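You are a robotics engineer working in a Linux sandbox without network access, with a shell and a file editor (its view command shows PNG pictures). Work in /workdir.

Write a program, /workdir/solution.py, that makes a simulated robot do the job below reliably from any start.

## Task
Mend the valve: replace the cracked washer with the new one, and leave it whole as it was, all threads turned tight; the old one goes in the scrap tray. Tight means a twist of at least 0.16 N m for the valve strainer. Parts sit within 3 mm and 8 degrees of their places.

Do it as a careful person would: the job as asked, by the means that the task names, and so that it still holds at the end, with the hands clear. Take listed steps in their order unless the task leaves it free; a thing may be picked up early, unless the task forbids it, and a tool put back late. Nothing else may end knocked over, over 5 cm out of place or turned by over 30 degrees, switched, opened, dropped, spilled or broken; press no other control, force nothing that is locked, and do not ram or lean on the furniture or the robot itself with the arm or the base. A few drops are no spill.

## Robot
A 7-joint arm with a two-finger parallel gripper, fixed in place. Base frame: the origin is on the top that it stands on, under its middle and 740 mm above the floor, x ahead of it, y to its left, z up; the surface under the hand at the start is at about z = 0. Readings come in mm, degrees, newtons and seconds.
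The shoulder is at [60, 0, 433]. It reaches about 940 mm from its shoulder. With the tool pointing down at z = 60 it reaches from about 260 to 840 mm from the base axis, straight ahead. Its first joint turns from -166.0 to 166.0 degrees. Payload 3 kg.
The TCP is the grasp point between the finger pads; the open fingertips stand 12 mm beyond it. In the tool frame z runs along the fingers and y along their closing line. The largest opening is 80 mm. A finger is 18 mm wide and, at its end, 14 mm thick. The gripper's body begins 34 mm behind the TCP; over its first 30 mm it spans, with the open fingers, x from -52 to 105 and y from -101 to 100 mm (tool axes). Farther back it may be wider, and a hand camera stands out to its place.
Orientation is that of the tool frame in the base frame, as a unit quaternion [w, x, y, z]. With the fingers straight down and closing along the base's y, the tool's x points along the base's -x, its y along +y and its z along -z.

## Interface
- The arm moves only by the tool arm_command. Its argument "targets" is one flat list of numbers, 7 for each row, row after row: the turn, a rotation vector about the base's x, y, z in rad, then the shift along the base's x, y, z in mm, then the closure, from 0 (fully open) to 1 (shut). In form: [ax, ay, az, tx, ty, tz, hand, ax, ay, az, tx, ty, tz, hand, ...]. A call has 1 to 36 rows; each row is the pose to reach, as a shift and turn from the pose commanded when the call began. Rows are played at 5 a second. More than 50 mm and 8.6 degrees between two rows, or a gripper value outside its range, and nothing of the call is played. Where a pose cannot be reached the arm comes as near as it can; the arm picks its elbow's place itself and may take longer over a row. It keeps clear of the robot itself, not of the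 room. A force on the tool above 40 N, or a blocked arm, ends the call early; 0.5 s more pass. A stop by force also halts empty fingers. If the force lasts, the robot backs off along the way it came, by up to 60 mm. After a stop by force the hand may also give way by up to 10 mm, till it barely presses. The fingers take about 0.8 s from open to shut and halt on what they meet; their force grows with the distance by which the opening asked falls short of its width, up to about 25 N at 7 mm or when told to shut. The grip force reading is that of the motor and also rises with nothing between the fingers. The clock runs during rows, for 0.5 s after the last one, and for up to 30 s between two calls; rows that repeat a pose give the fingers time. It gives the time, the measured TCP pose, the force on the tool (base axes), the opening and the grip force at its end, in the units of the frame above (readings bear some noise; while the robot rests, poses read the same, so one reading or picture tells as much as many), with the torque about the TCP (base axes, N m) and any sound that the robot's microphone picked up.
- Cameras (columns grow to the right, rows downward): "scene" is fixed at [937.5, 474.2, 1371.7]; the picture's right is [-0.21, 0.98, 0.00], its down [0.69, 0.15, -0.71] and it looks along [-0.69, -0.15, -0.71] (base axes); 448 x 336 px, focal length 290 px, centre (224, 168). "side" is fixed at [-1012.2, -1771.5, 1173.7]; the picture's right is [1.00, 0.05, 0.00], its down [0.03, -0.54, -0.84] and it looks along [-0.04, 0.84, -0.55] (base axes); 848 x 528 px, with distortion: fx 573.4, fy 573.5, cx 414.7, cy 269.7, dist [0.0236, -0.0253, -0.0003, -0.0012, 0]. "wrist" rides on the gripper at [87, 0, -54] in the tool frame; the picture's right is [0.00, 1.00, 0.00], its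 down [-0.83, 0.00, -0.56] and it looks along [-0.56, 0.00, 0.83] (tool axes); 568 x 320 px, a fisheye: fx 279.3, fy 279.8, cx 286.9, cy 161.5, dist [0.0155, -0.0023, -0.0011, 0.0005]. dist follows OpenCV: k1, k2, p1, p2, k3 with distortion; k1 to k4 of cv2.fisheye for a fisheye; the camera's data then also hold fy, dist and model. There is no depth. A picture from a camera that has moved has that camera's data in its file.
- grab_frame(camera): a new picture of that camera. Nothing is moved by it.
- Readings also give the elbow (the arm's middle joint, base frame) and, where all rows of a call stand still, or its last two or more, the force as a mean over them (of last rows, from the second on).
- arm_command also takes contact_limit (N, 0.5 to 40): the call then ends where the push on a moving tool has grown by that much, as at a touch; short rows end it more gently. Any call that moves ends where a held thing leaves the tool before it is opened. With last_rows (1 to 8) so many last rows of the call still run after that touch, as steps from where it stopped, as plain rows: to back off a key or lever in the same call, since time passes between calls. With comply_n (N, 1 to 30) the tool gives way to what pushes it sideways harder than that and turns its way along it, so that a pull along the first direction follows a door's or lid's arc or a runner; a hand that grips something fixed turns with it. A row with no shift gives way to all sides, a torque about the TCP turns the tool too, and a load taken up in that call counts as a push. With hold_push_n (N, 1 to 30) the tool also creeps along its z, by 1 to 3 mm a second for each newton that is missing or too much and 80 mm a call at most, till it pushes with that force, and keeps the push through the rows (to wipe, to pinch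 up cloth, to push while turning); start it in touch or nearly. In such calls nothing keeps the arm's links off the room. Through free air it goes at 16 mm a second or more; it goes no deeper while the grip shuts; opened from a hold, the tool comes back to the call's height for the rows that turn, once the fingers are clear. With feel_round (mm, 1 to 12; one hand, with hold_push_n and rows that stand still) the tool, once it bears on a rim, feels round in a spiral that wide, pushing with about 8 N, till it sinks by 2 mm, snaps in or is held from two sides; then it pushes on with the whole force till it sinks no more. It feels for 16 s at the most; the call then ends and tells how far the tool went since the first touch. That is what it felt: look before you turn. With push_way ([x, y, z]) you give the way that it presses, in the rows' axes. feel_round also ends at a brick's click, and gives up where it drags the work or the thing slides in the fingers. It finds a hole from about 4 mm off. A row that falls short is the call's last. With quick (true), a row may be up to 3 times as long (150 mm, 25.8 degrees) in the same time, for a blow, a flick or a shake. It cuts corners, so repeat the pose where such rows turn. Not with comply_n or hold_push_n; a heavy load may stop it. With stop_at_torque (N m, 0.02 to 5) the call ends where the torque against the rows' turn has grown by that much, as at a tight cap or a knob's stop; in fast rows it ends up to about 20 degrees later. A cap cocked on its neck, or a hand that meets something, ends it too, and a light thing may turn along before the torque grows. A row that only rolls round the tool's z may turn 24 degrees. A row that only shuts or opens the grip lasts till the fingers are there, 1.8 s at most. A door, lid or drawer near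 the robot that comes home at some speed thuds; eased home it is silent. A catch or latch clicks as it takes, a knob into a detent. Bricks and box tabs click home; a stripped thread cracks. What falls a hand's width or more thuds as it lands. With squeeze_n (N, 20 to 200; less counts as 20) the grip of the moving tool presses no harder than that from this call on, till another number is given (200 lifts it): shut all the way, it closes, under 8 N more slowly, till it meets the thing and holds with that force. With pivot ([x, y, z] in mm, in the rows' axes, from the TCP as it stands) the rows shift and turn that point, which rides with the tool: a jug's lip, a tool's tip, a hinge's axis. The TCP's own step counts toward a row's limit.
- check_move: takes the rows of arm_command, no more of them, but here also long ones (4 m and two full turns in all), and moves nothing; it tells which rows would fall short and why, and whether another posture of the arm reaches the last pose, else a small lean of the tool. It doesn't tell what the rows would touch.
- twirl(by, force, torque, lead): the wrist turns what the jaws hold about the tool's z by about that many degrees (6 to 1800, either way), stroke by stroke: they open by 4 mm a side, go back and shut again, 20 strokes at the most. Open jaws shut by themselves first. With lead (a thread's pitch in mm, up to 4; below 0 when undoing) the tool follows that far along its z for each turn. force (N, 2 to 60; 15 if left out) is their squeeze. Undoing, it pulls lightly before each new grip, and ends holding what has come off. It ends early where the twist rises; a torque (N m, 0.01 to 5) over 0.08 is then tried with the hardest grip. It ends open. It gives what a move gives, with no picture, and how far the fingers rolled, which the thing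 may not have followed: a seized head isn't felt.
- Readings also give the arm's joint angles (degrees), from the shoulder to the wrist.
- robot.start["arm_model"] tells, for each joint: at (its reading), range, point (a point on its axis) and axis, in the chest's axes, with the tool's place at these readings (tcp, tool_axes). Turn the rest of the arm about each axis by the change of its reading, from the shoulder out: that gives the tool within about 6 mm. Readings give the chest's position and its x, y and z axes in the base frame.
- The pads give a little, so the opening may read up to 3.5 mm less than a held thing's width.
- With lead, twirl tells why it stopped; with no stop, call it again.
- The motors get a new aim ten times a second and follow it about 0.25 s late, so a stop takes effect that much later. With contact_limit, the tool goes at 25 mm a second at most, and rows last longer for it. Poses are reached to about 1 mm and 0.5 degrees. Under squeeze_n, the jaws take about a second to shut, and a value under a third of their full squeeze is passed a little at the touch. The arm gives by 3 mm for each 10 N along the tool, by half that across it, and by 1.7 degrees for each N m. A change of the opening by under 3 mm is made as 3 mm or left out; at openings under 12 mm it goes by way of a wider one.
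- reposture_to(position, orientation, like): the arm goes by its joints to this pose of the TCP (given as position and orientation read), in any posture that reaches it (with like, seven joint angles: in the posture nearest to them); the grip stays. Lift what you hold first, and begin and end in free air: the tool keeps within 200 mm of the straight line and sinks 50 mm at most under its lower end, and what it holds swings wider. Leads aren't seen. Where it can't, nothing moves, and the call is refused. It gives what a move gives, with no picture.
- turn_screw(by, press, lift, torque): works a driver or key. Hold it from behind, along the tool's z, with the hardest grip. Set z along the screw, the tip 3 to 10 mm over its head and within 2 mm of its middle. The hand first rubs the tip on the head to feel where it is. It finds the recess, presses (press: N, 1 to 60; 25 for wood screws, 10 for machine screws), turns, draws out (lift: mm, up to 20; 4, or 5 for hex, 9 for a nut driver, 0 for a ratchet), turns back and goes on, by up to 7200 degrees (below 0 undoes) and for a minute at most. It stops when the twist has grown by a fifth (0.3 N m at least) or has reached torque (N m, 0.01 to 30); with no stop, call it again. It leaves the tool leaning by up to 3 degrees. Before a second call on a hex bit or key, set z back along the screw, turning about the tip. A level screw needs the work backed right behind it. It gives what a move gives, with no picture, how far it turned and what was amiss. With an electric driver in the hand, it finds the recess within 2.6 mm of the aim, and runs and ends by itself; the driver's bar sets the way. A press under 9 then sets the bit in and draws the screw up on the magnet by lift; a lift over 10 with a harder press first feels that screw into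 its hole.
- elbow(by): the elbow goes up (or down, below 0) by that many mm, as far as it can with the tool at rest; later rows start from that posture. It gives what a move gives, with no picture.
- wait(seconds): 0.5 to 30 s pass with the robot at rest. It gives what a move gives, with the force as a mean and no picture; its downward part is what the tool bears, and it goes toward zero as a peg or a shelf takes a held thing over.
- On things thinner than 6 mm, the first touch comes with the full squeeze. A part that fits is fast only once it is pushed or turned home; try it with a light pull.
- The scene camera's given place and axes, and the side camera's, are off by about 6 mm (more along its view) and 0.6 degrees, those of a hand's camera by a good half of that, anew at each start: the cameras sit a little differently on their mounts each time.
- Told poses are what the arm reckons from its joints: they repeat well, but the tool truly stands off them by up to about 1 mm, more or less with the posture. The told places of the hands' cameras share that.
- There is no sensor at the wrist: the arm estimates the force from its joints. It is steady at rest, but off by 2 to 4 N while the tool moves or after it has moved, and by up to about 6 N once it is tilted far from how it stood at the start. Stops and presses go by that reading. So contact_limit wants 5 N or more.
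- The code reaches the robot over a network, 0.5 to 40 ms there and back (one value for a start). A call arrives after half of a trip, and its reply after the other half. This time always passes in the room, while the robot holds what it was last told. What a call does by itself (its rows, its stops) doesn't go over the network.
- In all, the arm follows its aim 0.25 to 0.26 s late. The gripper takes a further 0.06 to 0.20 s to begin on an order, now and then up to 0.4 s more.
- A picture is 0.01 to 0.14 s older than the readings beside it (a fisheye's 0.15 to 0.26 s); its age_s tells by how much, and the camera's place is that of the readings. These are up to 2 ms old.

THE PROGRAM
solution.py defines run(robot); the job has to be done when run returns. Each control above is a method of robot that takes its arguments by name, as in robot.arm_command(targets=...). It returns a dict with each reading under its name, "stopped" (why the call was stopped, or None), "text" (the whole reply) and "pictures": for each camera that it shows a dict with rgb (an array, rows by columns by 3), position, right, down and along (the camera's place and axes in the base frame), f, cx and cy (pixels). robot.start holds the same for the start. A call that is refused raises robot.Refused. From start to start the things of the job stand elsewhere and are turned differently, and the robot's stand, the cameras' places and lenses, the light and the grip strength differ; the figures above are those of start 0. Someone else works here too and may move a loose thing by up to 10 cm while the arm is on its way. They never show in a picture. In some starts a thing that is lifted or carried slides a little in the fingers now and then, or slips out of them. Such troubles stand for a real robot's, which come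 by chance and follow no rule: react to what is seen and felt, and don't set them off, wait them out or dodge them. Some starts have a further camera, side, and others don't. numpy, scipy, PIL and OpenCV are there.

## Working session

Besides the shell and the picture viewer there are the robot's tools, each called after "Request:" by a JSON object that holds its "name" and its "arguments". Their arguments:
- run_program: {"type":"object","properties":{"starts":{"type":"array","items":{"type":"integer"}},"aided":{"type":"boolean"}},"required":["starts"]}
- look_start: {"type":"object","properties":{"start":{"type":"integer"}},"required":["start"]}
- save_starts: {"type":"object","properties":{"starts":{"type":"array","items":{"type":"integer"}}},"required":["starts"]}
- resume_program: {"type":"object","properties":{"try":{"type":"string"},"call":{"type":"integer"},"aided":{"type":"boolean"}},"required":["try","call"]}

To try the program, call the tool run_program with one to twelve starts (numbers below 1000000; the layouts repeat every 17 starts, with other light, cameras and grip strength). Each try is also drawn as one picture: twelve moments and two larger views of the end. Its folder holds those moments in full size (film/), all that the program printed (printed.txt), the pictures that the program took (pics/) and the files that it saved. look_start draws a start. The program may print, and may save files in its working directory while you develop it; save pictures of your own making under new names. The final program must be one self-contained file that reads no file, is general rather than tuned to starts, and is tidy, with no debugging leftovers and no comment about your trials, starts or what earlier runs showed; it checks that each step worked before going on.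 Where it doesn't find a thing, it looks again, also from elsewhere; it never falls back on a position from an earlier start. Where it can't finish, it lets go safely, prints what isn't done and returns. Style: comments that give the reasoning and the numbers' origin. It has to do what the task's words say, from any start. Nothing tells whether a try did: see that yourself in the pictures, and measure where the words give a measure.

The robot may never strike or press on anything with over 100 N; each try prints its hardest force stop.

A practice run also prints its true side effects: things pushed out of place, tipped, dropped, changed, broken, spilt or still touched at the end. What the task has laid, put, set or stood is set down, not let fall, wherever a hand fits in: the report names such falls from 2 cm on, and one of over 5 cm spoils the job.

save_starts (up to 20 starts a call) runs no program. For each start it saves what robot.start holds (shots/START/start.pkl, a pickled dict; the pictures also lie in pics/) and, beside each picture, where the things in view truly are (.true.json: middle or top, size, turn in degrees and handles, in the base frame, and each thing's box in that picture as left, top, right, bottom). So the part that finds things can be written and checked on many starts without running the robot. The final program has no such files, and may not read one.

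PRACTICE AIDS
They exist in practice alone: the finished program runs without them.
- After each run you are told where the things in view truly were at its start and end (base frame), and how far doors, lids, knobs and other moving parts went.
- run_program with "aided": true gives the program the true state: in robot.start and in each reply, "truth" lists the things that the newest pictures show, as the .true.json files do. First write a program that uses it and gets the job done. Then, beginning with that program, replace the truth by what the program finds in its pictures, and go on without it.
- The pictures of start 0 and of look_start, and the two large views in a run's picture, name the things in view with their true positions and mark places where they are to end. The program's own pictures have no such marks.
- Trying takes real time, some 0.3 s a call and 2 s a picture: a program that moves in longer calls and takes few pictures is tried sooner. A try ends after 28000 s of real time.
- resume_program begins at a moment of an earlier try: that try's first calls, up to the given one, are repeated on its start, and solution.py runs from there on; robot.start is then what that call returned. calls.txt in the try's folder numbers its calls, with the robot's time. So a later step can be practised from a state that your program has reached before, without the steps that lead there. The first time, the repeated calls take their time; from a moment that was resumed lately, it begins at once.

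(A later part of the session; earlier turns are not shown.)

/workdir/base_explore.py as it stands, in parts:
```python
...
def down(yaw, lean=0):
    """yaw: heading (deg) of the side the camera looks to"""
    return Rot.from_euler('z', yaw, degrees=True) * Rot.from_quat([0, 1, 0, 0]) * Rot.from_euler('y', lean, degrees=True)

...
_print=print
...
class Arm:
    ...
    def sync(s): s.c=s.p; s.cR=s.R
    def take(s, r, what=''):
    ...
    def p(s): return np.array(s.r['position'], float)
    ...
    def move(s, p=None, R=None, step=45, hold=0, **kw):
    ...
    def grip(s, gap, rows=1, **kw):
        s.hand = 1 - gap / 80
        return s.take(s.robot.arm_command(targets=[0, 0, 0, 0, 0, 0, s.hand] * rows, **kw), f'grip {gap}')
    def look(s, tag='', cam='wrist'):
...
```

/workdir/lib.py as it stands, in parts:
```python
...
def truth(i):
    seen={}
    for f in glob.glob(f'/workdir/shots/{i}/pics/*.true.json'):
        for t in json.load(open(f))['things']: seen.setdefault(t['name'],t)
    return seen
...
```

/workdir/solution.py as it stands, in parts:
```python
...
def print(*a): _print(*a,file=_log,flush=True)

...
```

```bash
cd /workdir; f(){ grep -v '^   T\|^LOOK' runs/007_start$1/log.txt | sed 's/ T \[[^]]*\]//' | cut -c1-230; }; f 0 | sed -n '11,24p'; echo; f 2 | sed -n '11,26p'; echo; f 1 | grep -A8 -m1 '= new washer'; f 1 | grep -A1 twirl;  f 6 | grep -A1 twirl; grep 'T valve strainer' runs/007_start1/log.txt | uniq | head
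```

```text
move [176. 492. 150.] t 23.8 p [176.4, 491.7, 150.2] z [0.05 0.11] F [0.2, 0.3, 0.3] gap 79.9 0.0 j [93.0, 25.1, -14.1, 134.8, 16.3, 21.5, -67.9] stop 
grip 72 t 25.8 p [176.2, 491.6, 150.4] z [0.05 0.11] F [0.1, 0.4, 0.3] gap 72.1 0.0 j [93.0, 25.1, -14.1, 134.8, 16.4, 21.5, -67.9] stop 
move [176. 492. 113.] t 27.8 p [175.4, 491.7, 112.4] z [0.05 0.11] F [0.5, 1.1, 0.7] gap 72.1 0.0 j [90.1, 30.9, -10.6, 133.0, 18.5, 17.3, -69.5] stop 
twirl t 92.9 p [176.1, 492.1, 118.5] z [-0.2  -0.17] F [-0.1, 0.8, 0.0] gap 65.9 0.2 j [24.1, 44.2, 46.4, 128.5, -62.3, 34.7, -195.3] stop 
      ['fingers rolled: -900.0', 'strokes: 6']
twirl t 123.8 p [176.2, 492.1, 124.5] z [-0.17  0.2 ] F [0.5, 0.1, -1.1] gap 51.8 25.5 j [20.6, 45.8, 49.9, 128.6, -64.8, 37.1, -194.4] stop it has come off its thread and is still held
      ['fingers rolled: -360.0', 'strokes: 3', 'stopped: it has come off its thread and is still held']
grip 0 t 124.5 p [176.2, 492.1, 124.5] z [-0.17  0.2 ] F [0.5, 0.0, -0.8] gap 51.8 25.0 j [20.6, 45.8, 49.9, 128.6, -64.8, 37.1, -194.4] stop 
move [176.2 492.1 200. ] t 129.1 p [175.8, 491.3, 200.3] z [-0.17  0.2 ] F [0.1, 0.5, -1.8] gap 52.1 25.2 j [11.0, 37.6, 62.4, 132.5, -53.9, 41.8, -200.9] stop 
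move [389.  512.9 200. ] t 131.6 p [197.1, 494.1, 200.6] z [-0.05  0.25] F [0.3, -0.2, -1.3] gap 52.1 24.5 j [-4.3, 78.1, 82.6, 128.2, -85.1, 76.6, -208.5] stop 
      ['out of reach, approached as far as the arm can: row 3 (row 3: joint 7 at its end (1 is at the shoulder); short by 8.0 mm and 6.0 degrees)']
move [389.  512.9  65. ] t 133.0 p [194.3, 493.7, 130.4] z [-1.17 -0.88] F [1.8, -0.5, 3.7] gap 51.3 23.7 j [-1.3, 81.8, 74.3, 125.4, -90.8, 72.6, -208.6] stop stopped in row 5: the force on the tool passed its
      ['stops so far: 1, the hardest at 40 N']

move [242. 483. 150.] t 23.0 p [242.5, 483.1, 149.8] z [0.23 0.01] F [-0.4, -0.1, 0.7] gap 79.9 0.1 j [74.6, 25.5, -4.6, 133.0, 4.9, 21.6, 62.7] stop 
grip 72 t 24.9 p [242.3, 482.9, 149.9] z [0.23 0.01] F [-0.4, -0.1, 0.5] gap 72.1 0.0 j [74.6, 25.4, -4.6, 133.0, 4.9, 21.6, 62.7] stop 
move [242. 483. 113.] t 26.9 p [241.8, 483.3, 112.9] z [0.23 0.01] F [0.3, -0.1, 0.2] gap 72.1 0.0 j [73.8, 31.2, -3.6, 131.4, 5.6, 17.5, 62.3] stop 
twirl t 96.4 p [242.8, 482.9, 117.9] z [ 0.61 -0.33] F [0.1, 0.7, -0.3] gap 64.6 0.1 j [14.4, 48.0, 49.6, 126.0, -66.0, 39.0, -190.9] stop 
      ['fingers rolled: -1020.0', 'strokes: 6']
twirl t 113.8 p [242.1, 483.5, 123.8] z [ 0.66 -0.22] F [0.5, -1.2, -0.7] gap 50.7 24.2 j [13.9, 47.5, 50.5, 126.3, -65.5, 39.4, -191.3] stop it has come off its thread and is still held
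      ['fingers rolled: -180.0', 'strokes: 2', 'stopped: it has come off its thread and is still held']
grip 0 t 115.0 p [242.1, 483.5, 123.5] z [ 0.66 -0.22] F [0.5, -1.2, -0.8] gap 50.7 39.8 j [13.9, 47.5, 50.5, 126.2, -65.6, 39.4, -191.3] stop 
move [242.1 483.5 200. ] t 119.6 p [242.1, 483.2, 199.8] z [ 0.61 -0.32] F [0.7, -0.5, -0.7] gap 50.7 39.9 j [5.2, 39.5, 62.0, 129.9, -55.2, 44.1, -197.3] stop 
move [103.3 646.  200. ] t 122.3 p [176.8, 560.8, 200.3] z [ 0.22 -0.06] F [-0.7, 0.1, -1.9] gap 50.7 40.1 j [7.4, 86.1, 85.0, 115.8, -88.7, 84.0, -208.7] stop 
      ['out of reach, approached as far as the arm can: row 4 (row 4: joint 7 at its end (1 is at the shoulder); short by 6.0 mm and 2.0 degrees)']
move [103.3 646.   65. ] t 123.8 p [176.4, 560.6, 65.0] z [ 0.22 -0.06] F [-0.5, 0.6, -1.2] gap 50.7 39.5 j [15.1, 82.2, 65.1, 110.1, -91.1, 64.2, -207.9] stop 
move [103.3 646.   50. ] t 126.0 p [176.4, 560.5, 63.6] z [ 0.11 -0.03] F [0.3, -0.3, 0.3] gap 50.7 39.6 j [15.2, 82.2, 64.9, 110.0, -91.1, 64.0, -208.0] stop stopped in row 3: the force on the tool changed by
grip 72 t 127.0 p [176.3, 560.5, 63.5] z [ 0.11 -0.03] F [-0.2, -0.3, -0.3] gap 71.7 0.3 j [15.2, 82.2, 64.9, 110.0, -91.1, 64.0, -207.9] stop 
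move [103.3 646.   98.6] t 127.7 p [176.1, 559.9, 98.8] z [0.14 0.08] F [0.6, 0.5, -1.3] gap 71.7 0.0 j [13.7, 78.9, 67.7, 112.5, -87.9, 65.4, -208.1] stop 
===== valve spring 0

===== new washer 2
move [ 514.3 -245.9  150. ] t 220.3 p [513.2, -245.9, 150.0] z [ 0.06 -0.1 ] F [-0.3, -1.8, 0.4] gap 53.4 0.1 j [-58.2, 28.8, 26.1, 131.8, -30.3, 25.0, -66.9] stop 
      ['stops so far: 1, the hardest at 53 N']
move [266.  -7. 150.] t 225.3 p [278.3, -19.4, 148.4] z [ 0.11 -0.2 ] F [-0.4, -1.1, 1.9] gap 53.4 0.1 j [29.8, 6.0, -10.7, 174.1, 88.3, 0.9, -129.1] stop 
      ['out of reach, approached as far as the arm can: row 12 (row 12: joint 4 at its end (1 is at the shoulder); short by 18.0 mm and 0.0 degrees)', 'stops so far: 1, the hardest at 53 N']
move [266.  -7.  48.] t 226.8 p [278.4, -19.3, 46.0] z [ 0.17 -0.3 ] F [-1.0, -0.8, 2.6] gap 53.4 0.1 j [40.9, 37.8, -21.4, 156.1, 132.9, 17.3, -170.6] stop 
      ['stops so far: 1, the hardest at 53 N']
grip 53 t 228.6 p [278.4, -19.3, 46.4] z [ 0.17 -0.3 ] F [-1.1, -0.9, 2.6] gap 53.4 0.0 j [40.9, 37.7, -21.4, 156.1, 132.8, 17.3, -170.5] stop 
      ['stops so far: 1, the hardest at 53 N']
twirl t 100.3 p [435.4, -85.2, 118.0] z [0.36 0.01] F [-1.3, -0.3, 0.6] gap 64.2 0.0 j [-53.1, 25.1, 27.9, 150.5, -59.9, 13.1, -189.6] stop 
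      ['fingers rolled: -881.0', 'strokes: 7']
twirl t 130.8 p [434.3, -86.0, 124.3] z [0.07 0.15] F [-1.4, -0.9, -0.8] gap 50.2 26.8 j [-59.0, 25.0, 33.5, 150.9, -59.8, 15.5, -190.5] stop it has come off its thread and is still held
      ['fingers rolled: -360.0', 'strokes: 3', 'stopped: it has come off its thread and is still held']
twirl t 90.5 p [499.2, -179.7, 120.6] z [0.61 0.4 ] F [1.5, 0.9, -1.5] gap 64.3 0.1 j [-61.5, 32.4, 31.6, 136.5, -47.8, 21.5, -198.1] stop 
      ['fingers rolled: -880.0', 'strokes: 6']
twirl t 121.0 p [498.7, -179.2, 127.5] z [ 0.36 -0.02] F [1.0, -0.6, -2.5] gap 50.3 23.3 j [-65.0, 32.4, 35.3, 136.7, -50.2, 23.6, -197.2] stop it has come off its thread and is still held
      ['fingers rolled: -360.0', 'strokes: 3', 'stopped: it has come off its thread and is still held']
   T valve strainer [435.0, -85.0, 95.0] [52.0, 52.0, 73.0] -17.0 0 [58.0, 131.0]
   T valve strainer [435.0, -86.0, 107.0] [52.0, 52.0, 73.0] 146.0 1 [70.0, 144.0]
   T valve strainer [435.0, -86.0, 183.0] [52.0, 52.0, 73.0] 146.0 1 [146.0, 220.0]
   T valve strainer [519.0, -284.0, 61.0] [52.0, 52.0, 73.0] -15.0 1 [24.0, 99.0]
   T valve strainer [514.0, -257.0, 30.0] [52.0, 52.0, 73.0] 14.0 90 [-6.0, 66.0]
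   T valve strainer [515.0, -257.0, 30.0] [52.0, 52.0, 73.0] 10.0 90 [-7.0, 66.0]
   T valve strainer [516.0, -255.0, 29.0] [52.0, 52.0, 73.0] 9.0 90 [-7.0, 66.0]
```

```bash
cd /workdir; cp base_explore.py solution.py; cat >> solution.py <<'E'

def run(robot):
    a = Arm(robot); Z=np.array([0,0,1.])
    v=np.array([481,181,0.]); out=open('out.txt','w')
    def note(tag,look=True):
        if look: a.look(tag)
        t=a.truth
        _print(tag,'z',a.p[2],'F',a.r['ft_force'],'Tz',a.r['torque'][2],'gap',a.r['finger_gap'],(a.r['stopped'] or '')[:60], *(('V',t['foot valve']['centre'],t['foot valve']['yaw'],'S',t['valve strainer']['centre'],t['valve strainer']['yaw'],t['valve strainer']['tilt']) if look else ()),file=out,flush=True)
    def turn(deg,dz=0,rate=20,**kw):
        n=int(np.ceil(abs(deg)/rate))
        rows=[[0,0,np.radians(deg)*k/n,0,0,dz*k/n,a.hand] for k in range(1,n+1)]
        r=a.take(robot.arm_command(targets=[float(x) for r in rows for x in r],**kw),f'turn {deg}')
        if r['stopped'] or 'hold_push_n' in kw: a.sync()
        else: a.c=a.c+dz*Z; a.cR=Rot.from_euler('z',deg,degrees=True)*a.cR
    a.move(v+330*Z,down(60)); a.move(v+150*Z); a.move(v+113*Z); note('open')
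    for i in range(3): turn(-4); note('free cw',False)
    for i in range(3): turn(4); note('free ccw',False)
    a.grip(0,2); note('grip')
    for i in range(8): turn(-3); note('cw',i%2)
    a.grip(70); note('open',False); a.grip(0,2); note('grip',False)
    a.move(v+125*Z,step=2); note('lift'); a.move(v+113*Z,step=2); note('down')
    for i in range(10): turn(4); note('ccw',i%3==0)
    a.grip(70); turn(-106); a.grip(0,2)
    for i in range(7):
        try: turn(200,200/180)
        except robot.Refused as e:
            _print(e,file=out); turn(200,200/180,8)
        note('stroke')
        c=a.c.copy(); a.move(c+2.5*Z,step=1); note('pull',False); a.move(c,step=1)
        a.grip(70); turn(-200); a.grip(0,2)
    c=a.c.copy(); a.move(c+20*Z,step=2,contact_limit=8); note('off')
    turn(200)
    a.move(c-5*Z,step=2,contact_limit=5); note('on')
    for i in range(9):
        turn(-200,-200/180,8,stop_at_torque=.3); st=a.r['stopped']; note('in',False); note('in')
        a.grip(70); 
        yaw=np.degrees(np.arctan2(*(a.cR.apply([-1,0,0])[1::-1]))); turn((170-yaw)%360 if (170-yaw)%360<300 else 1); a.grip(0,2)
    a.grip(80); a.move(v+160*Z); note('end')
E
```

```text
(no output)
```

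Request:
{"name": "run_program", "arguments": {"starts": [4], "aided": true}}

```text
start 4: the program ran to its end; ended at 235 s after 180 calls; force stops 0; side effects: none; picture: runs/008_start4/film.png
truly, at the start (base frame, mm): foot valve middle [481.0, 181.0, 63.0], turned -30.0 degrees; new washer middle [294.0, 235.0, 9.0], turned -112.0 degrees; valve strainer middle [481.0, 181.0, 95.0], turned -30.0 degrees; scrap tray inside top [650.0, 266.0, 4.0], turned -22.0 degrees; foot valve leaflet middle [472.0, 479.0, 133.0], turned 2.0 degrees; valve parts dish middle [294.0, 235.0, 5.0], turned -22.0 degrees; scrap tray middle [650.0, 266.0, 13.0], turned -22.0 degrees
truly, at the end (base frame, mm): foot valve middle [480.0, 179.0, 63.0], turned -8.0 degrees; new washer middle [294.0, 235.0, 9.0], turned -112.0 degrees; valve strainer middle [480.0, 179.0, 95.0], turned -23.0 degrees; scrap tray inside top [650.0, 266.0, 4.0], turned -22.0 degrees; scrap tray middle [650.0, 266.0, 13.0], turned -22.0 degrees; valve parts dish middle [294.0, 235.0, 5.0], turned -22.0 degrees; foot valve leaflet middle [472.0, 479.0, 133.0], turned 2.0 degrees; pink sewing box left front ear middle [394.0, 99.0, -203.0], turned to -0.0 degrees (shut 90.0, open 0.0); pink sewing box left side middle [272.0, 99.0, -203.0], turned to 0.0 degrees (shut 90.0, open 0.0)
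truly, parts that move: pink sewing box left front ear turns from 90 (shut) to 0 (open) degrees: -0 at the start, -0 to -0 on the way, -0 at the end; pink sewing box left side turns from 90 (shut) to 0 (open) degrees: 0 at the start, 0 to 0 on the way, 0 at the end
```

```bash
cd /workdir; cat runs/008*/out.txt | sed 's/\.0\b//g'
```

```text
open z 113 F [1.6, 0.5, 0.1] Tz -0.05 gap 80  V [481, 181, 63] -30 S [481, 181, 95] -30 0
free cw z 112.9 F [0.7, 0.6, -0.1] Tz 0 gap 80 
free cw z 112.9 F [0.6, 0.9, 0.1] Tz -0.08 gap 80 
free cw z 112.7 F [-0.4, -0.4, 0] Tz -0.12 gap 80 
free ccw z 112.8 F [-0.6, -0.6, -0.6] Tz -0.16 gap 80 
free ccw z 112.8 F [-0.4, -0.3, 0.5] Tz -0.12 gap 80 
free ccw z 112.8 F [0.3, -0.2, 0.3] Tz -0.18 gap 80 
grip z 112.8 F [0.3, -0.4, 0.5] Tz -0.19 gap 51.9  V [481, 181, 63] -30 S [481, 181, 95] -30 0
cw z 112.8 F [0.3, -0.8, 1.1] Tz 0.62 gap 51.9 
cw z 112.9 F [2.3, 1.8, -0.4] Tz 0.52 gap 51.8  V [481, 181, 63] -31 S [481, 181, 95] -31 0
cw z 113.1 F [2.2, 2.7, 0.8] Tz 0.37 gap 51.4 
cw z 112.9 F [4.3, 4, 0.8] Tz 0.31 gap 51  V [481, 180, 63] -31 S [481, 180, 95] -32 0
cw z 113 F [5.7, 3.6, 1.3] Tz -0.08 gap 50.4 
cw z 112.9 F [6.1, 1.9, 1.4] Tz 0.26 gap 50.2  V [481, 179, 63] -32 S [481, 179, 95] -32 0
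cw z 113.1 F [3.6, -1.1, 1.2] Tz 0.7 gap 50.5 
cw z 113 F [1.5, -2, 0.7] Tz 0.74 gap 50.9  V [480, 179, 63] -34 S [480, 179, 95] -34 0
open z 112.9 F [-0.5, -0.3, 1.5] Tz 0 gap 69.8 
grip z 112.9 F [2.1, -2, 1.7] Tz 0.07 gap 51 
lift z 124.6 F [0.3, -0.3, -21.8] Tz 0.13 gap 51  V [479, 180, 74] -35 S [479, 180, 106] -35 0
down z 113.2 F [0.7, -0.6, -20.2] Tz 0.23 gap 51  V [479, 180, 63] -35 S [479, 180, 95] -35 0
ccw z 113.3 F [-1.9, 0, -17.9] Tz 0.01 gap 50.9  V [479, 180, 63] -31 S [479, 180, 95] -31 0
ccw z 113.4 F [0.2, 0, -18.3] Tz 0.07 gap 50.9 
ccw z 113.4 F [3, -0.5, -19.4] Tz 0.08 gap 50.9 
ccw z 113.5 F [0.5, 0.1, -19.3] Tz 0.17 gap 50.9  V [479, 179, 63] -19 S [479, 179, 95] -19 0
ccw z 113.7 F [1.3, 0, -18.9] Tz 0.06 gap 50.9 
ccw z 114.6 F [0.2, -0.2, -16] Tz 0.15 gap 50.2 
ccw z 114.7 F [-0.1, -0.2, -14.5] Tz -0.15 gap 50.2  V [479, 178, 63] -13 S [479, 178, 95] -11 0
ccw z 114.7 F [1, 1.4, -14.6] Tz -0.22 gap 50.2 
ccw z 114.9 F [0.2, -2.9, -14.1] Tz -0.17 gap 50.2 
ccw z 114.8 F [0.8, -2.1, -14.5] Tz -0.16 gap 50.2  V [481, 178, 63] -5 S [481, 178, 95] 1 0
stroke z 113.7 F [-3, -8.5, 2.2] Tz 0.01 gap 51.9  V [480, 178, 63] -5 S [480, 178, 96] -159 0
pull z 113.9 F [-0.3, -6.6, -5.8] Tz -0.01 gap 51.9 
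stroke z 115.3 F [-4.2, -7.7, 3.9] Tz 0.02 gap 51.4  V [480, 178, 63] -5 S [480, 178, 97] 42 0
pull z 115.3 F [-2.2, -6.7, -1.9] Tz 0 gap 51.4 
stroke z 116.4 F [-5.9, -7.2, 2.8] Tz 0 gap 50.2  V [480, 178, 63] -5 S [480, 179, 98] -116 0
pull z 116.4 F [-3.7, -5.4, -3.1] Tz 0 gap 50.2 
stroke z 117.4 F [-2.7, -7.1, 2.8] Tz -0.01 gap 51.8  V [480, 179, 63] -5 S [480, 179, 99] 85 0
pull z 117.5 F [-0.8, -6, -2.6] Tz -0.01 gap 51.8 
stroke z 118.3 F [-4.7, -9, 2.8] Tz -0.12 gap 51.8  V [480, 179, 63] -5 S [480, 179, 100] -75 0
pull z 118.3 F [0.7, -5.6, -7.2] Tz -0.16 gap 51.8 
stroke z 119 F [-2.8, -3.8, 1.1] Tz 0.14 gap 50.1  V [480, 179, 63] -5 S [480, 179, 101] 125 1
pull z 120.4 F [-3, -3, -0.8] Tz 0.07 gap 50.1 
stroke z 119.8 F [-3.8, -3.7, -0.7] Tz -0.06 gap 51.1  V [480, 179, 63] -5 S [480, 179, 101] -30 1
pull z 121.7 F [-2.1, -2.3, -1.5] Tz -0.06 gap 51.1 
off z 140.7 F [-0.6, 0.2, -0.8] Tz -0.16 gap 52  V [480, 179, 63] -5 S [481, 181, 121] -28 2
on z 126.6 F [-0.3, 1, 2.5] Tz 0.16 gap 52  V [480, 179, 63] -5 S [481, 182, 107] 173 2
in z 125.5 F [0.2, 0.4, -0.9] Tz 0.06 gap 52 
in z 125.2 F [0, 0.4, -0.7] Tz 0.04 gap 52  V [480, 179, 63] -5 S [481, 180, 106] -27 1
in z 123.9 F [-5.8, -5, 2.5] Tz 0.05 gap 50.5 
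in z 123.9 F [-5.8, -5.1, 2.5] Tz 0.07 gap 50.5  V [480, 179, 63] -5 S [480, 179, 100] 137 0
in z 123 F [-3, -3.5, 3] Tz 0.11 gap 51.9 
in z 123 F [-3.5, -3.5, 3.1] Tz 0.07 gap 51.9  V [480, 179, 63] -5 S [480, 179, 99] -63 0
in z 122.2 F [-5.7, -5.6, 3] Tz -0.03 gap 51.4 
in z 122.2 F [-5.6, -5.6, 3] Tz -0.06 gap 51.4  V [480, 179, 63] -5 S [480, 179, 97] 98 0
in z 121 F [-4.8, -3.6, 1.6] Tz 0.06 gap 50.7 
in z 121 F [-4.5, -3.2, 1.7] Tz 0.07 gap 50.7  V [480, 179, 63] -5 S [480, 179, 96] -103 0
in z 119.7 F [-4.8, -4.1, 2.6] Tz -0.02 gap 51.9 
in z 119.7 F [-4.7, -4.1, 2.5] Tz -0.04 gap 51.9  V [480, 179, 63] -5 S [480, 179, 95] 57 0
in z 119.5 F [0.4, 0, 0.4] Tz 0.16 gap 51.4 stopped in row 4: the torque grew by the amount asked; the c
in z 119.5 F [0.8, 0.2, 0.4] Tz 0.15 gap 51.4  V [480, 179, 63] -5 S [480, 179, 95] 32 0
in z 119.4 F [-1.4, 1, 0.3] Tz -0.32 gap 50.2 stopped in row 8: the torque grew by the amount asked; the c
in z 119.4 F [-1, 0.7, 0.3] Tz -0.4 gap 50.2  V [480, 179, 63] -6 S [480, 179, 95] -23 0
in z 119 F [0.9, -1.5, 1.6] Tz -0.17 gap 50.5 stopped in row 2: the torque grew by the amount asked; the c
in z 119 F [1.3, -2.5, 1.3] Tz -0.18 gap 50.5  V [480, 179, 63] -8 S [480, 179, 95] -23 0
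end z 160.4 F [0.1, 0.2, 0.5] Tz 0 gap 79.5  V [480, 179, 63] -8 S [480, 179, 95] -23 0
```

```bash
cd /workdir; grep '^      ' runs/008*/log.txt | sort | uniq -c; grep 'turn -200' runs/008*/log.txt | tail -5 | cut -c1-60;  grep -B2 'turn -200' runs/008*/log.txt | tail -15 | head -3 | cut -c1-60; grep -n ' 19[0-9]\.\| 20[0-9]\.' runs/008*/calls.txt | cut -d: -f2 | tr '\n' ';'
```

```text
turn -200 t 194.3 p [479.5, 179.3, 121.0] z [0.06 0.22] F [-
turn -200 t 206.8 p [479.5, 179.5, 119.7] z [0.14 0.08] F [-
turn -200 t 215.3 p [480.8, 178.7, 119.5] z [-0.14 -0.07] F 
turn -200 t 222.5 p [480.5, 178.1, 119.4] z [0. 0.] F [-1.4,
turn -200 t 228.2 p [480.6, 178.6, 119.0] z [0. 0.] F [0.9, 
turn 200.0 t 199.4 p [481.2, 181.7, 121.2] z [ 0.09 -0.24] F
grip 0 t 201.3 p [481.1, 179.1, 121.0] z [-0.13 -0.22] F [-2
turn -200 t 206.8 p [479.5, 179.5, 119.7] z [0.14 0.08] F [-
147 194.3 s arm_command;148 195.3 s wait;149 195.4 s grab_frame;150 196.9 s arm_command;151 199.4 s arm_command;152 201.3 s arm_command;153 206.8 s arm_command;154 207.8 s wait;155 207.9 s grab_frame;156 209.2 s arm_command;
```

```bash
cd /workdir; python3 - <<'E'
s=open('solution.py').read()
i=s.index("    a.move(v+330*Z,down(60))")
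open('twist_head.py','w').write(s[:i])
E
cp twist_head.py solution.py; cat >> solution.py <<'E'
    v=np.array([479.7,179,0])
    a.grip(70); a.sync(); turn(200); a.move(v+116*Z,down(57+15+90)); a.sync(); a.move(v+113*Z); note('open'); a.grip(0,2); note('grip')
    for i in range(44): turn(-3); note('cw',i%4==3)
    a.grip(70); note('open')
    a.grip(0,2)
    for i in range(24): turn(4); note('ccw',i%4==3)
    a.grip(70)
    for tq in (.2,.3,.5):
        r=a.take(robot.twirl(by=300,force=20,lead=2,torque=tq),'twirl'); note('twirl'); _print(r['text'][-250:],file=out,flush=True)
E
```

```text
(no output)
```

Request:
{"name": "resume_program", "arguments": {"try": "008_start4", "call": 155, "aided": true}}

```text
start 4: the program ran to its end; ended at 335 s after 125 calls; force stops 0; side effects: none; picture: runs/009_start4/film.png
truly, at the start (base frame, mm): foot valve middle [481.0, 181.0, 63.0], turned -30.0 degrees; new washer middle [294.0, 235.0, 9.0], turned -112.0 degrees; valve strainer middle [481.0, 181.0, 95.0], turned -30.0 degrees; scrap tray inside top [650.0, 266.0, 4.0], turned -22.0 degrees; foot valve leaflet middle [472.0, 479.0, 133.0], turned 2.0 degrees; valve parts dish middle [294.0, 235.0, 5.0], turned -22.0 degrees; scrap tray middle [650.0, 266.0, 13.0], turned -22.0 degrees
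truly, at the end (base frame, mm): foot valve middle [478.0, 179.0, 63.0], turned -56.0 degrees; new washer middle [294.0, 235.0, 9.0], turned -112.0 degrees; valve strainer middle [478.0, 179.0, 95.0], turned -74.0 degrees; scrap tray inside top [650.0, 266.0, 4.0], turned -22.0 degrees; scrap tray middle [650.0, 266.0, 13.0], turned -22.0 degrees; valve parts dish middle [294.0, 235.0, 5.0], turned -22.0 degrees; foot valve leaflet middle [472.0, 479.0, 133.0], turned 2.0 degrees; pink sewing box left front ear middle [394.0, 99.0, -203.0], turned to -0.0 degrees (shut 90.0, open 0.0); pink sewing box left side middle [272.0, 99.0, -203.0], turned to 0.0 degrees (shut 90.0, open 0.0)
truly, parts that move: pink sewing box left front ear turns from 90 (shut) to 0 (open) degrees: -0 at the start, -0 to -0 on the way, -0 at the end; pink sewing box left side turns from 90 (shut) to 0 (open) degrees: 0 at the start, 0 to 0 on the way, 0 at the end
```

```bash
cd /workdir; cat runs/009*/out.txt | sed 's/\.0\b//g; s/ z [0-9.]* F \[[^]]*\]//; s/\[4[^]]*\]//g' | grep -v 'chest\|joints\|elbow' | tr '\n' ';' ; grep '^      ' runs/009*/log.txt
```

```text
open Tz -0.06 gap 69.9  V  -5 S  57 0;grip Tz -0.04 gap 50.2  V  -5 S  57 0;cw Tz -0.03 gap 50.2 ;cw Tz -0.08 gap 50.2 ;cw Tz 0.04 gap 50.2 ;cw Tz 0 gap 50.2  V  -5 S  45 0;cw Tz 0.06 gap 50.2 ;cw Tz -0.04 gap 50.2 ;cw Tz -0.02 gap 50.2 ;cw Tz -0.05 gap 50.2  V  -5 S  33 0;cw Tz 0.03 gap 50.2 ;cw Tz 0.1 gap 50.2 ;cw Tz 0 gap 50.2 ;cw Tz -0.02 gap 50.2  V  -5 S  21 0;cw Tz -0.06 gap 50.2 ;cw Tz -0.07 gap 50.2 ;cw Tz -0.11 gap 50.2 ;cw Tz -0.08 gap 50.2  V  -5 S  9 0;cw Tz 0.01 gap 50.2 ;cw Tz 0.1 gap 50.2 ;cw Tz 0.12 gap 50.2 ;cw Tz 0.08 gap 50.2  V  -5 S  -2 0;cw Tz 0.16 gap 50.2 ;cw Tz 0.12 gap 50.2 ;cw Tz 0.08 gap 50.2 ;cw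 Tz 0.15 gap 50.2  V  -5 S  -14 0;cw Tz 0.24 gap 50.2 ;cw Tz 0.33 gap 50.2 ;cw Tz 0.37 gap 50.2 ;cw Tz 0.61 gap 50.2  V  -8 S  -26 0;cw Tz 0.62 gap 50.2 ;cw Tz 0.69 gap 50.2 ;cw Tz 0.45 gap 50.2 ;cw Tz 0.4 gap 50.2  V  -19 S  -37 0;cw Tz 0.4 gap 50.4 ;cw Tz 0.4 gap 50.4 ;cw Tz 0.43 gap 50.4 ;cw Tz 0.48 gap 50.4  V  -31 S  -49 0;cw Tz 0.56 gap 50.4 ;cw Tz 0.52 gap 50.4 ;cw Tz 0.5 gap 50.4 ;cw Tz 0.49 gap 50.5  V  -43 S  -60 0;cw Tz 0.6 gap 50.5 ;cw Tz 0.58 gap 50.5 ;cw Tz 0.52 gap 50.5 ;cw Tz 0.56 gap 50.5  V  -54 S  -72 0;open Tz -0.11 gap 69.6  V  -54 S  -72 0;ccw Tz -0.43 gap 50.9 ;ccw Tz -0.37 gap 50.9 ;ccw Tz -0.16 gap 50.9 ;ccw Tz -0.26 gap 50.9  V  -54 S  -56 0;ccw Tz -0.08 gap 50.9 ;ccw Tz -0.11 gap 50.9 ;ccw Tz 0.09 gap 50.9 ;ccw Tz 0.04 gap 50.7  V  -54 S  -40 0;ccw Tz 0.1 gap 50.7 ;ccw Tz 0.05 gap 50.7 ;ccw Tz -0.17 gap 50.7 ;ccw Tz -0.09 gap 50.7  V  -54 S  -24 0;ccw Tz 0 gap 50.7 ;ccw Tz -0.05 gap 50.7 ;ccw Tz -0.04 gap 50.7 ;ccw Tz -0.03 gap 50.7  V  -54 S  -8 0;ccw Tz -0.02 gap 50.7 ;ccw Tz 0.04 gap 50.7 ;ccw Tz 0.04 gap 50.7 ;ccw Tz -0.01 gap 50.7  V  -54 S  8 0;ccw Tz -0.02 gap 50.7 ;ccw Tz -0.04 gap 50.7 ;ccw Tz 0 gap 50.7 ;ccw Tz 0.03 gap 50.7  V  -54 S  24 0;twirl Tz -0.08 gap 65.2  V  -54 S  -69 0;4.4, 142.9, -10.2, 11.4, -65.6];fingers rolled: 87;strokes: 3;stopped: the twist at the wrist rose to the torque asked for;twirl Tz 0.09 gap 64.3  V  -55 S  -72 0;, 3.3, 143, -7.7, 11.1, -58.7];fingers rolled: 2;strokes: 2;stopped: the twist at the wrist rose to the torque asked for;twirl Tz -0.09 gap 65  V  -56 S  -74 0;, 2, 142.9, -4.7, 11, -50.7];fingers rolled: 1;strokes: 2;stopped: the twist at the wrist rose to the torque asked for;      ['taken']
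      ['fingers rolled: 87.0', 'strokes: 3', 'stopped: the twist at the wrist rose to the torque asked for']
      ['fingers rolled: 2.0', 'strokes: 2', 'stopped: the twist at the wrist rose to the torque asked for']
      ['fingers rolled: 1.0', 'strokes: 2', 'stopped: the twist at the wrist rose to the torque asked for']
```

```bash
cd /workdir
cat > aided.py <<'E'
import numpy as np, cv2, pickle
from scipy.spatial.transform import Rotation
_log=open('log.txt','a')
def log(*a): print(*a,file=_log,flush=True)
UP=np.array([0,0,1.]); FLAT=np.array([1.,1,0]); SHOULDER=np.array([60.,0,433])
def heading(d): return np.array([np.cos(np.radians(d)),np.sin(np.radians(d)),0])
def azimuth(p): return np.degrees(np.arctan2(p[1]-SHOULDER[1],p[0]-SHOULDER[0]))
def at(p,z): return np.array([p[0],p[1],z],float)
def orientation(p,yaw,pitch=0):
    R=Rotation.from_euler('ZY',[yaw,180+pitch],degrees=True); out=heading(azimuth(p))
    for lean in range(0,45):
        L=Rotation.from_rotvec(np.radians(lean)*np.cross(UP,out))
        z=(L*R).apply(UP); o=out-z*(out@z); o/=np.linalg.norm(o)
        if np.linalg.norm(p-207*z-88*o-SHOULDER)>222: break
    return L*R
class Hand:
    def __init__(s,robot):
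        s.robot=robot; s.truth={}; s.n=0; s.closure=0; s.yaw=0; s.pitch=0; s.take(robot.start,'start'); s.sync()
    def take(s,r,what):
        s.r=r
        for t in r.get('truth',[]) or []: s.truth[t['name']]=t
        extra=[l for l in r['text'].split('\n') if l.split(':')[0] not in ('time','position','orientation','ft_force','torque','finger_gap','grip_force','joint angles','elbow','chest position','chest axes',"joints allow a turn about the tool's z of",'mean force','stops so far')]
        if what: log(what,'t',r['time'],'p',r['position'],'F',r['ft_force'],'Tz',r['torque'][2],'gap',r['finger_gap'],r['grip_force'],'j',r['joint angles'],[e[:150] for e in extra] or '')
        return r
    @property
    def p(s): return np.array(s.r['position'],float)
    def sync(s):
        s.aim=s.p; s.turn=Rotation.from_quat(np.roll(s.r['orientation'],-1)); y=s.turn.apply([0,1,0])
        s.yaw=s.wrap(np.degrees(np.arctan2(-y[0],y[1])),s.aim)
    def wrap(s,yaw,p): return azimuth(p)+(yaw-azimuth(p)+135)%360-135
    def move(s,p=None,yaw=None,pitch=0,step=35,swing=7,**kw):
        p=s.aim if p is None else np.array(p,float); yaw=s.yaw if yaw is None else s.wrap(yaw,p)
        n=int(max(1,np.ceil(np.linalg.norm(p-s.aim)/step)))
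        while True:
            f=np.arange(1,n+1)/n
            P=s.aim+f[:,None]*(p-s.aim)
            R=[orientation(q,s.yaw+k*(yaw-s.yaw),s.pitch+k*(pitch-s.pitch)) for q,k in zip(P,f)]
            w=max(np.degrees((b*a.inv()).magnitude()) for a,b in zip([s.turn]+R,R))
            if w<=swing or n>150: break
            n=int(np.ceil(n*w/swing))
        for k in range(0,n,36):
            rows=[[*(r*s.turn.inv()).as_rotvec(),*(q-s.aim),s.closure] for q,r in zip(P[k:k+36],R[k:k+36])]
            r=s.take(s.robot.arm_command(targets=np.ravel(rows).tolist(),**kw),f'move {np.round(p,1)} {yaw:.0f}')
            if r['stopped'] or 'out of reach' in r['text']:
                if 'force on the tool changed' in (r['stopped'] or '') and abs(yaw-s.yaw)<1:
                    d=p-s.aim; s.aim=s.aim+d*((s.p-s.aim)@d)/(d@d)
                    if (s.turn*Rotation.from_quat(np.roll(r['orientation'],-1)).inv()).magnitude()>.015: s.sync()
                else: s.sync()
                return False
            s.aim,s.turn=P[k:k+36][-1],R[k:k+36][-1]
        s.yaw,s.pitch=yaw,pitch
        return True
    def grip(s,gap):
        s.closure=1-gap/80
        return s.take(s.robot.arm_command(targets=[0,0,0,0,0,0,s.closure]*2),f'grip {gap}')
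    def look(s,tag):
        s.take(s.robot.wait(seconds=.5),'')
        r=s.robot.grab_frame(camera='wrist'); log('LOOK',s.n,tag)
        for t in r.get('truth',[]) or []:
            s.truth[t['name']]=t
            if t['name'] in H or t['name'] in('foot valve','scrap tray inside','valve parts dish'): log('   T',t['name'],t.get('centre',t.get('top')),t.get('yaw'),t.get('tilt'))
        pickle.dump(dict(tag=tag,pic=r['pictures']['wrist'],truth=dict(s.truth),seen=[t['name'] for t in r.get('truth',[])],read={k:v for k,v in s.r.items() if k not in('pictures','truth')}),open(f'look_{s.n:03d}.pkl','wb')); s.n+=1
H={'valve strainer':73,'valve spring':25,'valve poppet':16,'cracked washer':9,'new washer':9}
W={'valve strainer':52,'valve spring':14,'valve poppet':16,'cracked washer':33,'new washer':33}
G={'valve strainer':55,'valve spring':18,'valve poppet':17.5,'cracked washer':16,'new washer':15}
SEAT={'valve strainer':58,'valve spring':101,'valve poppet':85,'new washer':76,'cracked washer':76}
class Lost(Exception): pass
class Stop(Exception): pass
def run(robot):
    try: job(robot)
    except Stop as e: log('STOP',e); print('STOP',e)
def job(robot):
    a=Hand(robot)
    a.move(at(a.aim,430))
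    az=np.clip(azimuth(a.aim),-70,70)
    for k,z in enumerate((az,az-np.sign(az)*30)):
        a.move(at(SHOULDER+370*heading(z),450),z,12); a.look(f'survey{k}')
    xy=lambda name:np.array(a.truth[name].get('centre',a.truth[name].get('top')))*FLAT
    V=lambda:xy('foot valve')
    d=xy('scrap tray inside')-xy('new washer'); yaw=np.degrees(np.arctan2(d[1],d[0]))+90
    n=heading(yaw); u=heading(yaw-90)
    a.move(at(V()-80*n,340),yaw,12); a.look('over')
    y0=np.clip(a.wrap(yaw,V())-azimuth(V()),-25,120)+azimuth(V())
    a.move(at(V(),200),y0-60); a.look('cal0')
    a.move(at(V(),200),y0+60); a.look('cal1')
    def spot(r,rad,others):
        c=[V()+q*heading(yaw+180+k) for k in range(-80,81,10) for q in r]
        return max(c,key=lambda p:min(min(np.linalg.norm(p-o)-m-rad for o,m in others),np.linalg.norm(p-SHOULDER*FLAT)-300,690-np.linalg.norm(p),190+(p-V())@n,30))
    others=[(xy('scrap tray inside'),80),(xy('new washer'),100)]
    park={}
    park['valve strainer']=spot((180,210),40,others); others.append((park['valve strainer'],120))
    park['valve spring']=spot((130,160),25,others); others.append((park['valve spring'],30))
    park['valve poppet']=spot((130,160),25,others)
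    def held(name):
        if abs(a.r['finger_gap']-W[name])>3.6 or 'left the tool' in (a.r['stopped'] or ''):
            log('LOST',name); print('LOST',name,a.r['time'],a.r['position']); raise Lost()
    def travel(p,z):
        top=max(a.aim[2],z,150); y=max(a.wrap(yaw,p),azimuth(p)-90)
        ok=(a.aim[2]>top-1 or a.move(at(a.aim,top))) and a.move(at(p,top),y) and (z>top-1 or a.move(at(p,z)))
        if not ok and 'left the tool' not in (a.r['stopped'] or ''): raise Stop('travel')
    def pick(name):
        onstem=name not in placed and name!='new washer'
        for k in range(3):
            p=V() if onstem else xy(name); foot=SEAT[name] if onstem else a.truth[name]['foot_top_z'][0]
            travel(p,150 if onstem else foot+H[name]+40); a.look('pre '+name)
            q=V() if onstem else xy(name)
            if np.linalg.norm(q-p)<5: break
            log('MOVED',name); print('MOVED',name,a.r['time'],q-p)
        if not onstem and 15<a.truth[name]['tilt']<(165 if 'washer' in name else 190): raise Stop(f"{name} lies {a.truth[name]['centre']} {a.truth[name]['tilt']}")
        a.grip(min(80,W[name]+20))
        a.move(at(q,foot+G[name]+6)); a.move(at(q,foot+G[name]),step=3,contact_limit=8)
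        if name=='valve strainer' and onstem:
            for k in range(10):
                a.move(yaw=azimuth(q)-50,swing=20); a.grip(0)
                a.move(a.aim+UP*210/180,azimuth(q)+160)
                c=a.aim.copy()
                if k>3 and a.move(c+12*UP,step=2,contact_limit=8): break
                if k>3: a.move(c)
                a.grip(70)
        else: a.grip(0)
        held(name); a.look('got '+name)
        a.move(at(a.aim,(145 if onstem else 25)+G[name]),contact_limit=12); held(name); a.look('lifted '+name)
    def put(name,p,floor):
        travel(p,floor+G[name]+30); held(name); a.look('low '+name)
        if floor and np.linalg.norm(xy('scrap tray inside')-p)>5:
            print('MOVED tray',a.r['time']); p=xy('scrap tray inside'); travel(p,floor+G[name]+30); held(name)
        a.move(at(p,floor+G[name]-5),step=3,contact_limit=5)
        a.grip(min(80,W[name]+20)); a.move(a.aim+45*UP); a.look('put '+name); placed.add(name)
    def fit(name):
        z=145+G[name]
        travel(V(),z); held(name); a.look('hover '+name)
        a.move(at(V(),131+G[name])); held(name)
        if name=='valve strainer':
            a.move(at(V(),62+G[name]),step=3,contact_limit=5); a.look('seated '+name); q=V()
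            for k in range(10):
                if not a.move(a.aim-UP*1.2,azimuth(q)-80,stop_at_torque=.35): break
                a.grip(70); a.move(at(q,62+G[name]),azimuth(q)+130); a.grip(0)
            a.grip(70); a.move(at(q,58+G[name]),azimuth(q)+60)
            r=a.take(robot.twirl(by=500, force=20, lead=2, torque=.3), 'twirl'); a.sync()
        else:
            if not a.move(at(V(),118+G[name]),step=1.5,contact_limit=5):
                a.take(robot.arm_command(targets=[0,0,0,0,0,0,1]*3,hold_push_n=4,feel_round=3),'feel'); a.sync(); a.look('felt '+name)
            a.move(at(a.aim,max(92,SEAT[name]+G[name])),step=3,contact_limit=8); a.look('seated '+name)
        a.grip(min(80,W[name]+20)); a.move(at(a.aim,160)); travel(V(),160); a.look('done '+name); placed.discard(name)
    placed=set()
    for name,to in (('valve strainer',0),('valve spring',0),('valve poppet',0),('cracked washer',1),('new washer',2),('valve poppet',2),('valve spring',2),('valve strainer',2)):
        for k in range(3):
            log('=====',name,to)
            try:
                pick(name)
                if to==0: put(name,park[name],0)
                elif to==1: put(name,xy('scrap tray inside'),4)
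                else: fit(name)
                break
            except Lost:
                a.grip(min(80,W[name]+25)); a.look('lost '+name); a.move(at(a.aim,260)); a.take(robot.wait(seconds=3),''); a.look('lost2 '+name)
                t=a.truth.get(name,{}); print('  now',t.get('centre'),t.get('tilt'))
                if t and np.linalg.norm(xy(name)-V())>10: placed.add(name)
        else: raise Stop('3 losses')
E
cp aided.py solution.py; cat > showlog.sh <<'E'
cat /workdir/runs/$1/log.txt | sed 's/ j \[[^]]*\]//; s/\.0\b//g' | awk '!/^   T/ || !seen[$0]++' | cut -c1-220
E
```

```text
(no output)
```

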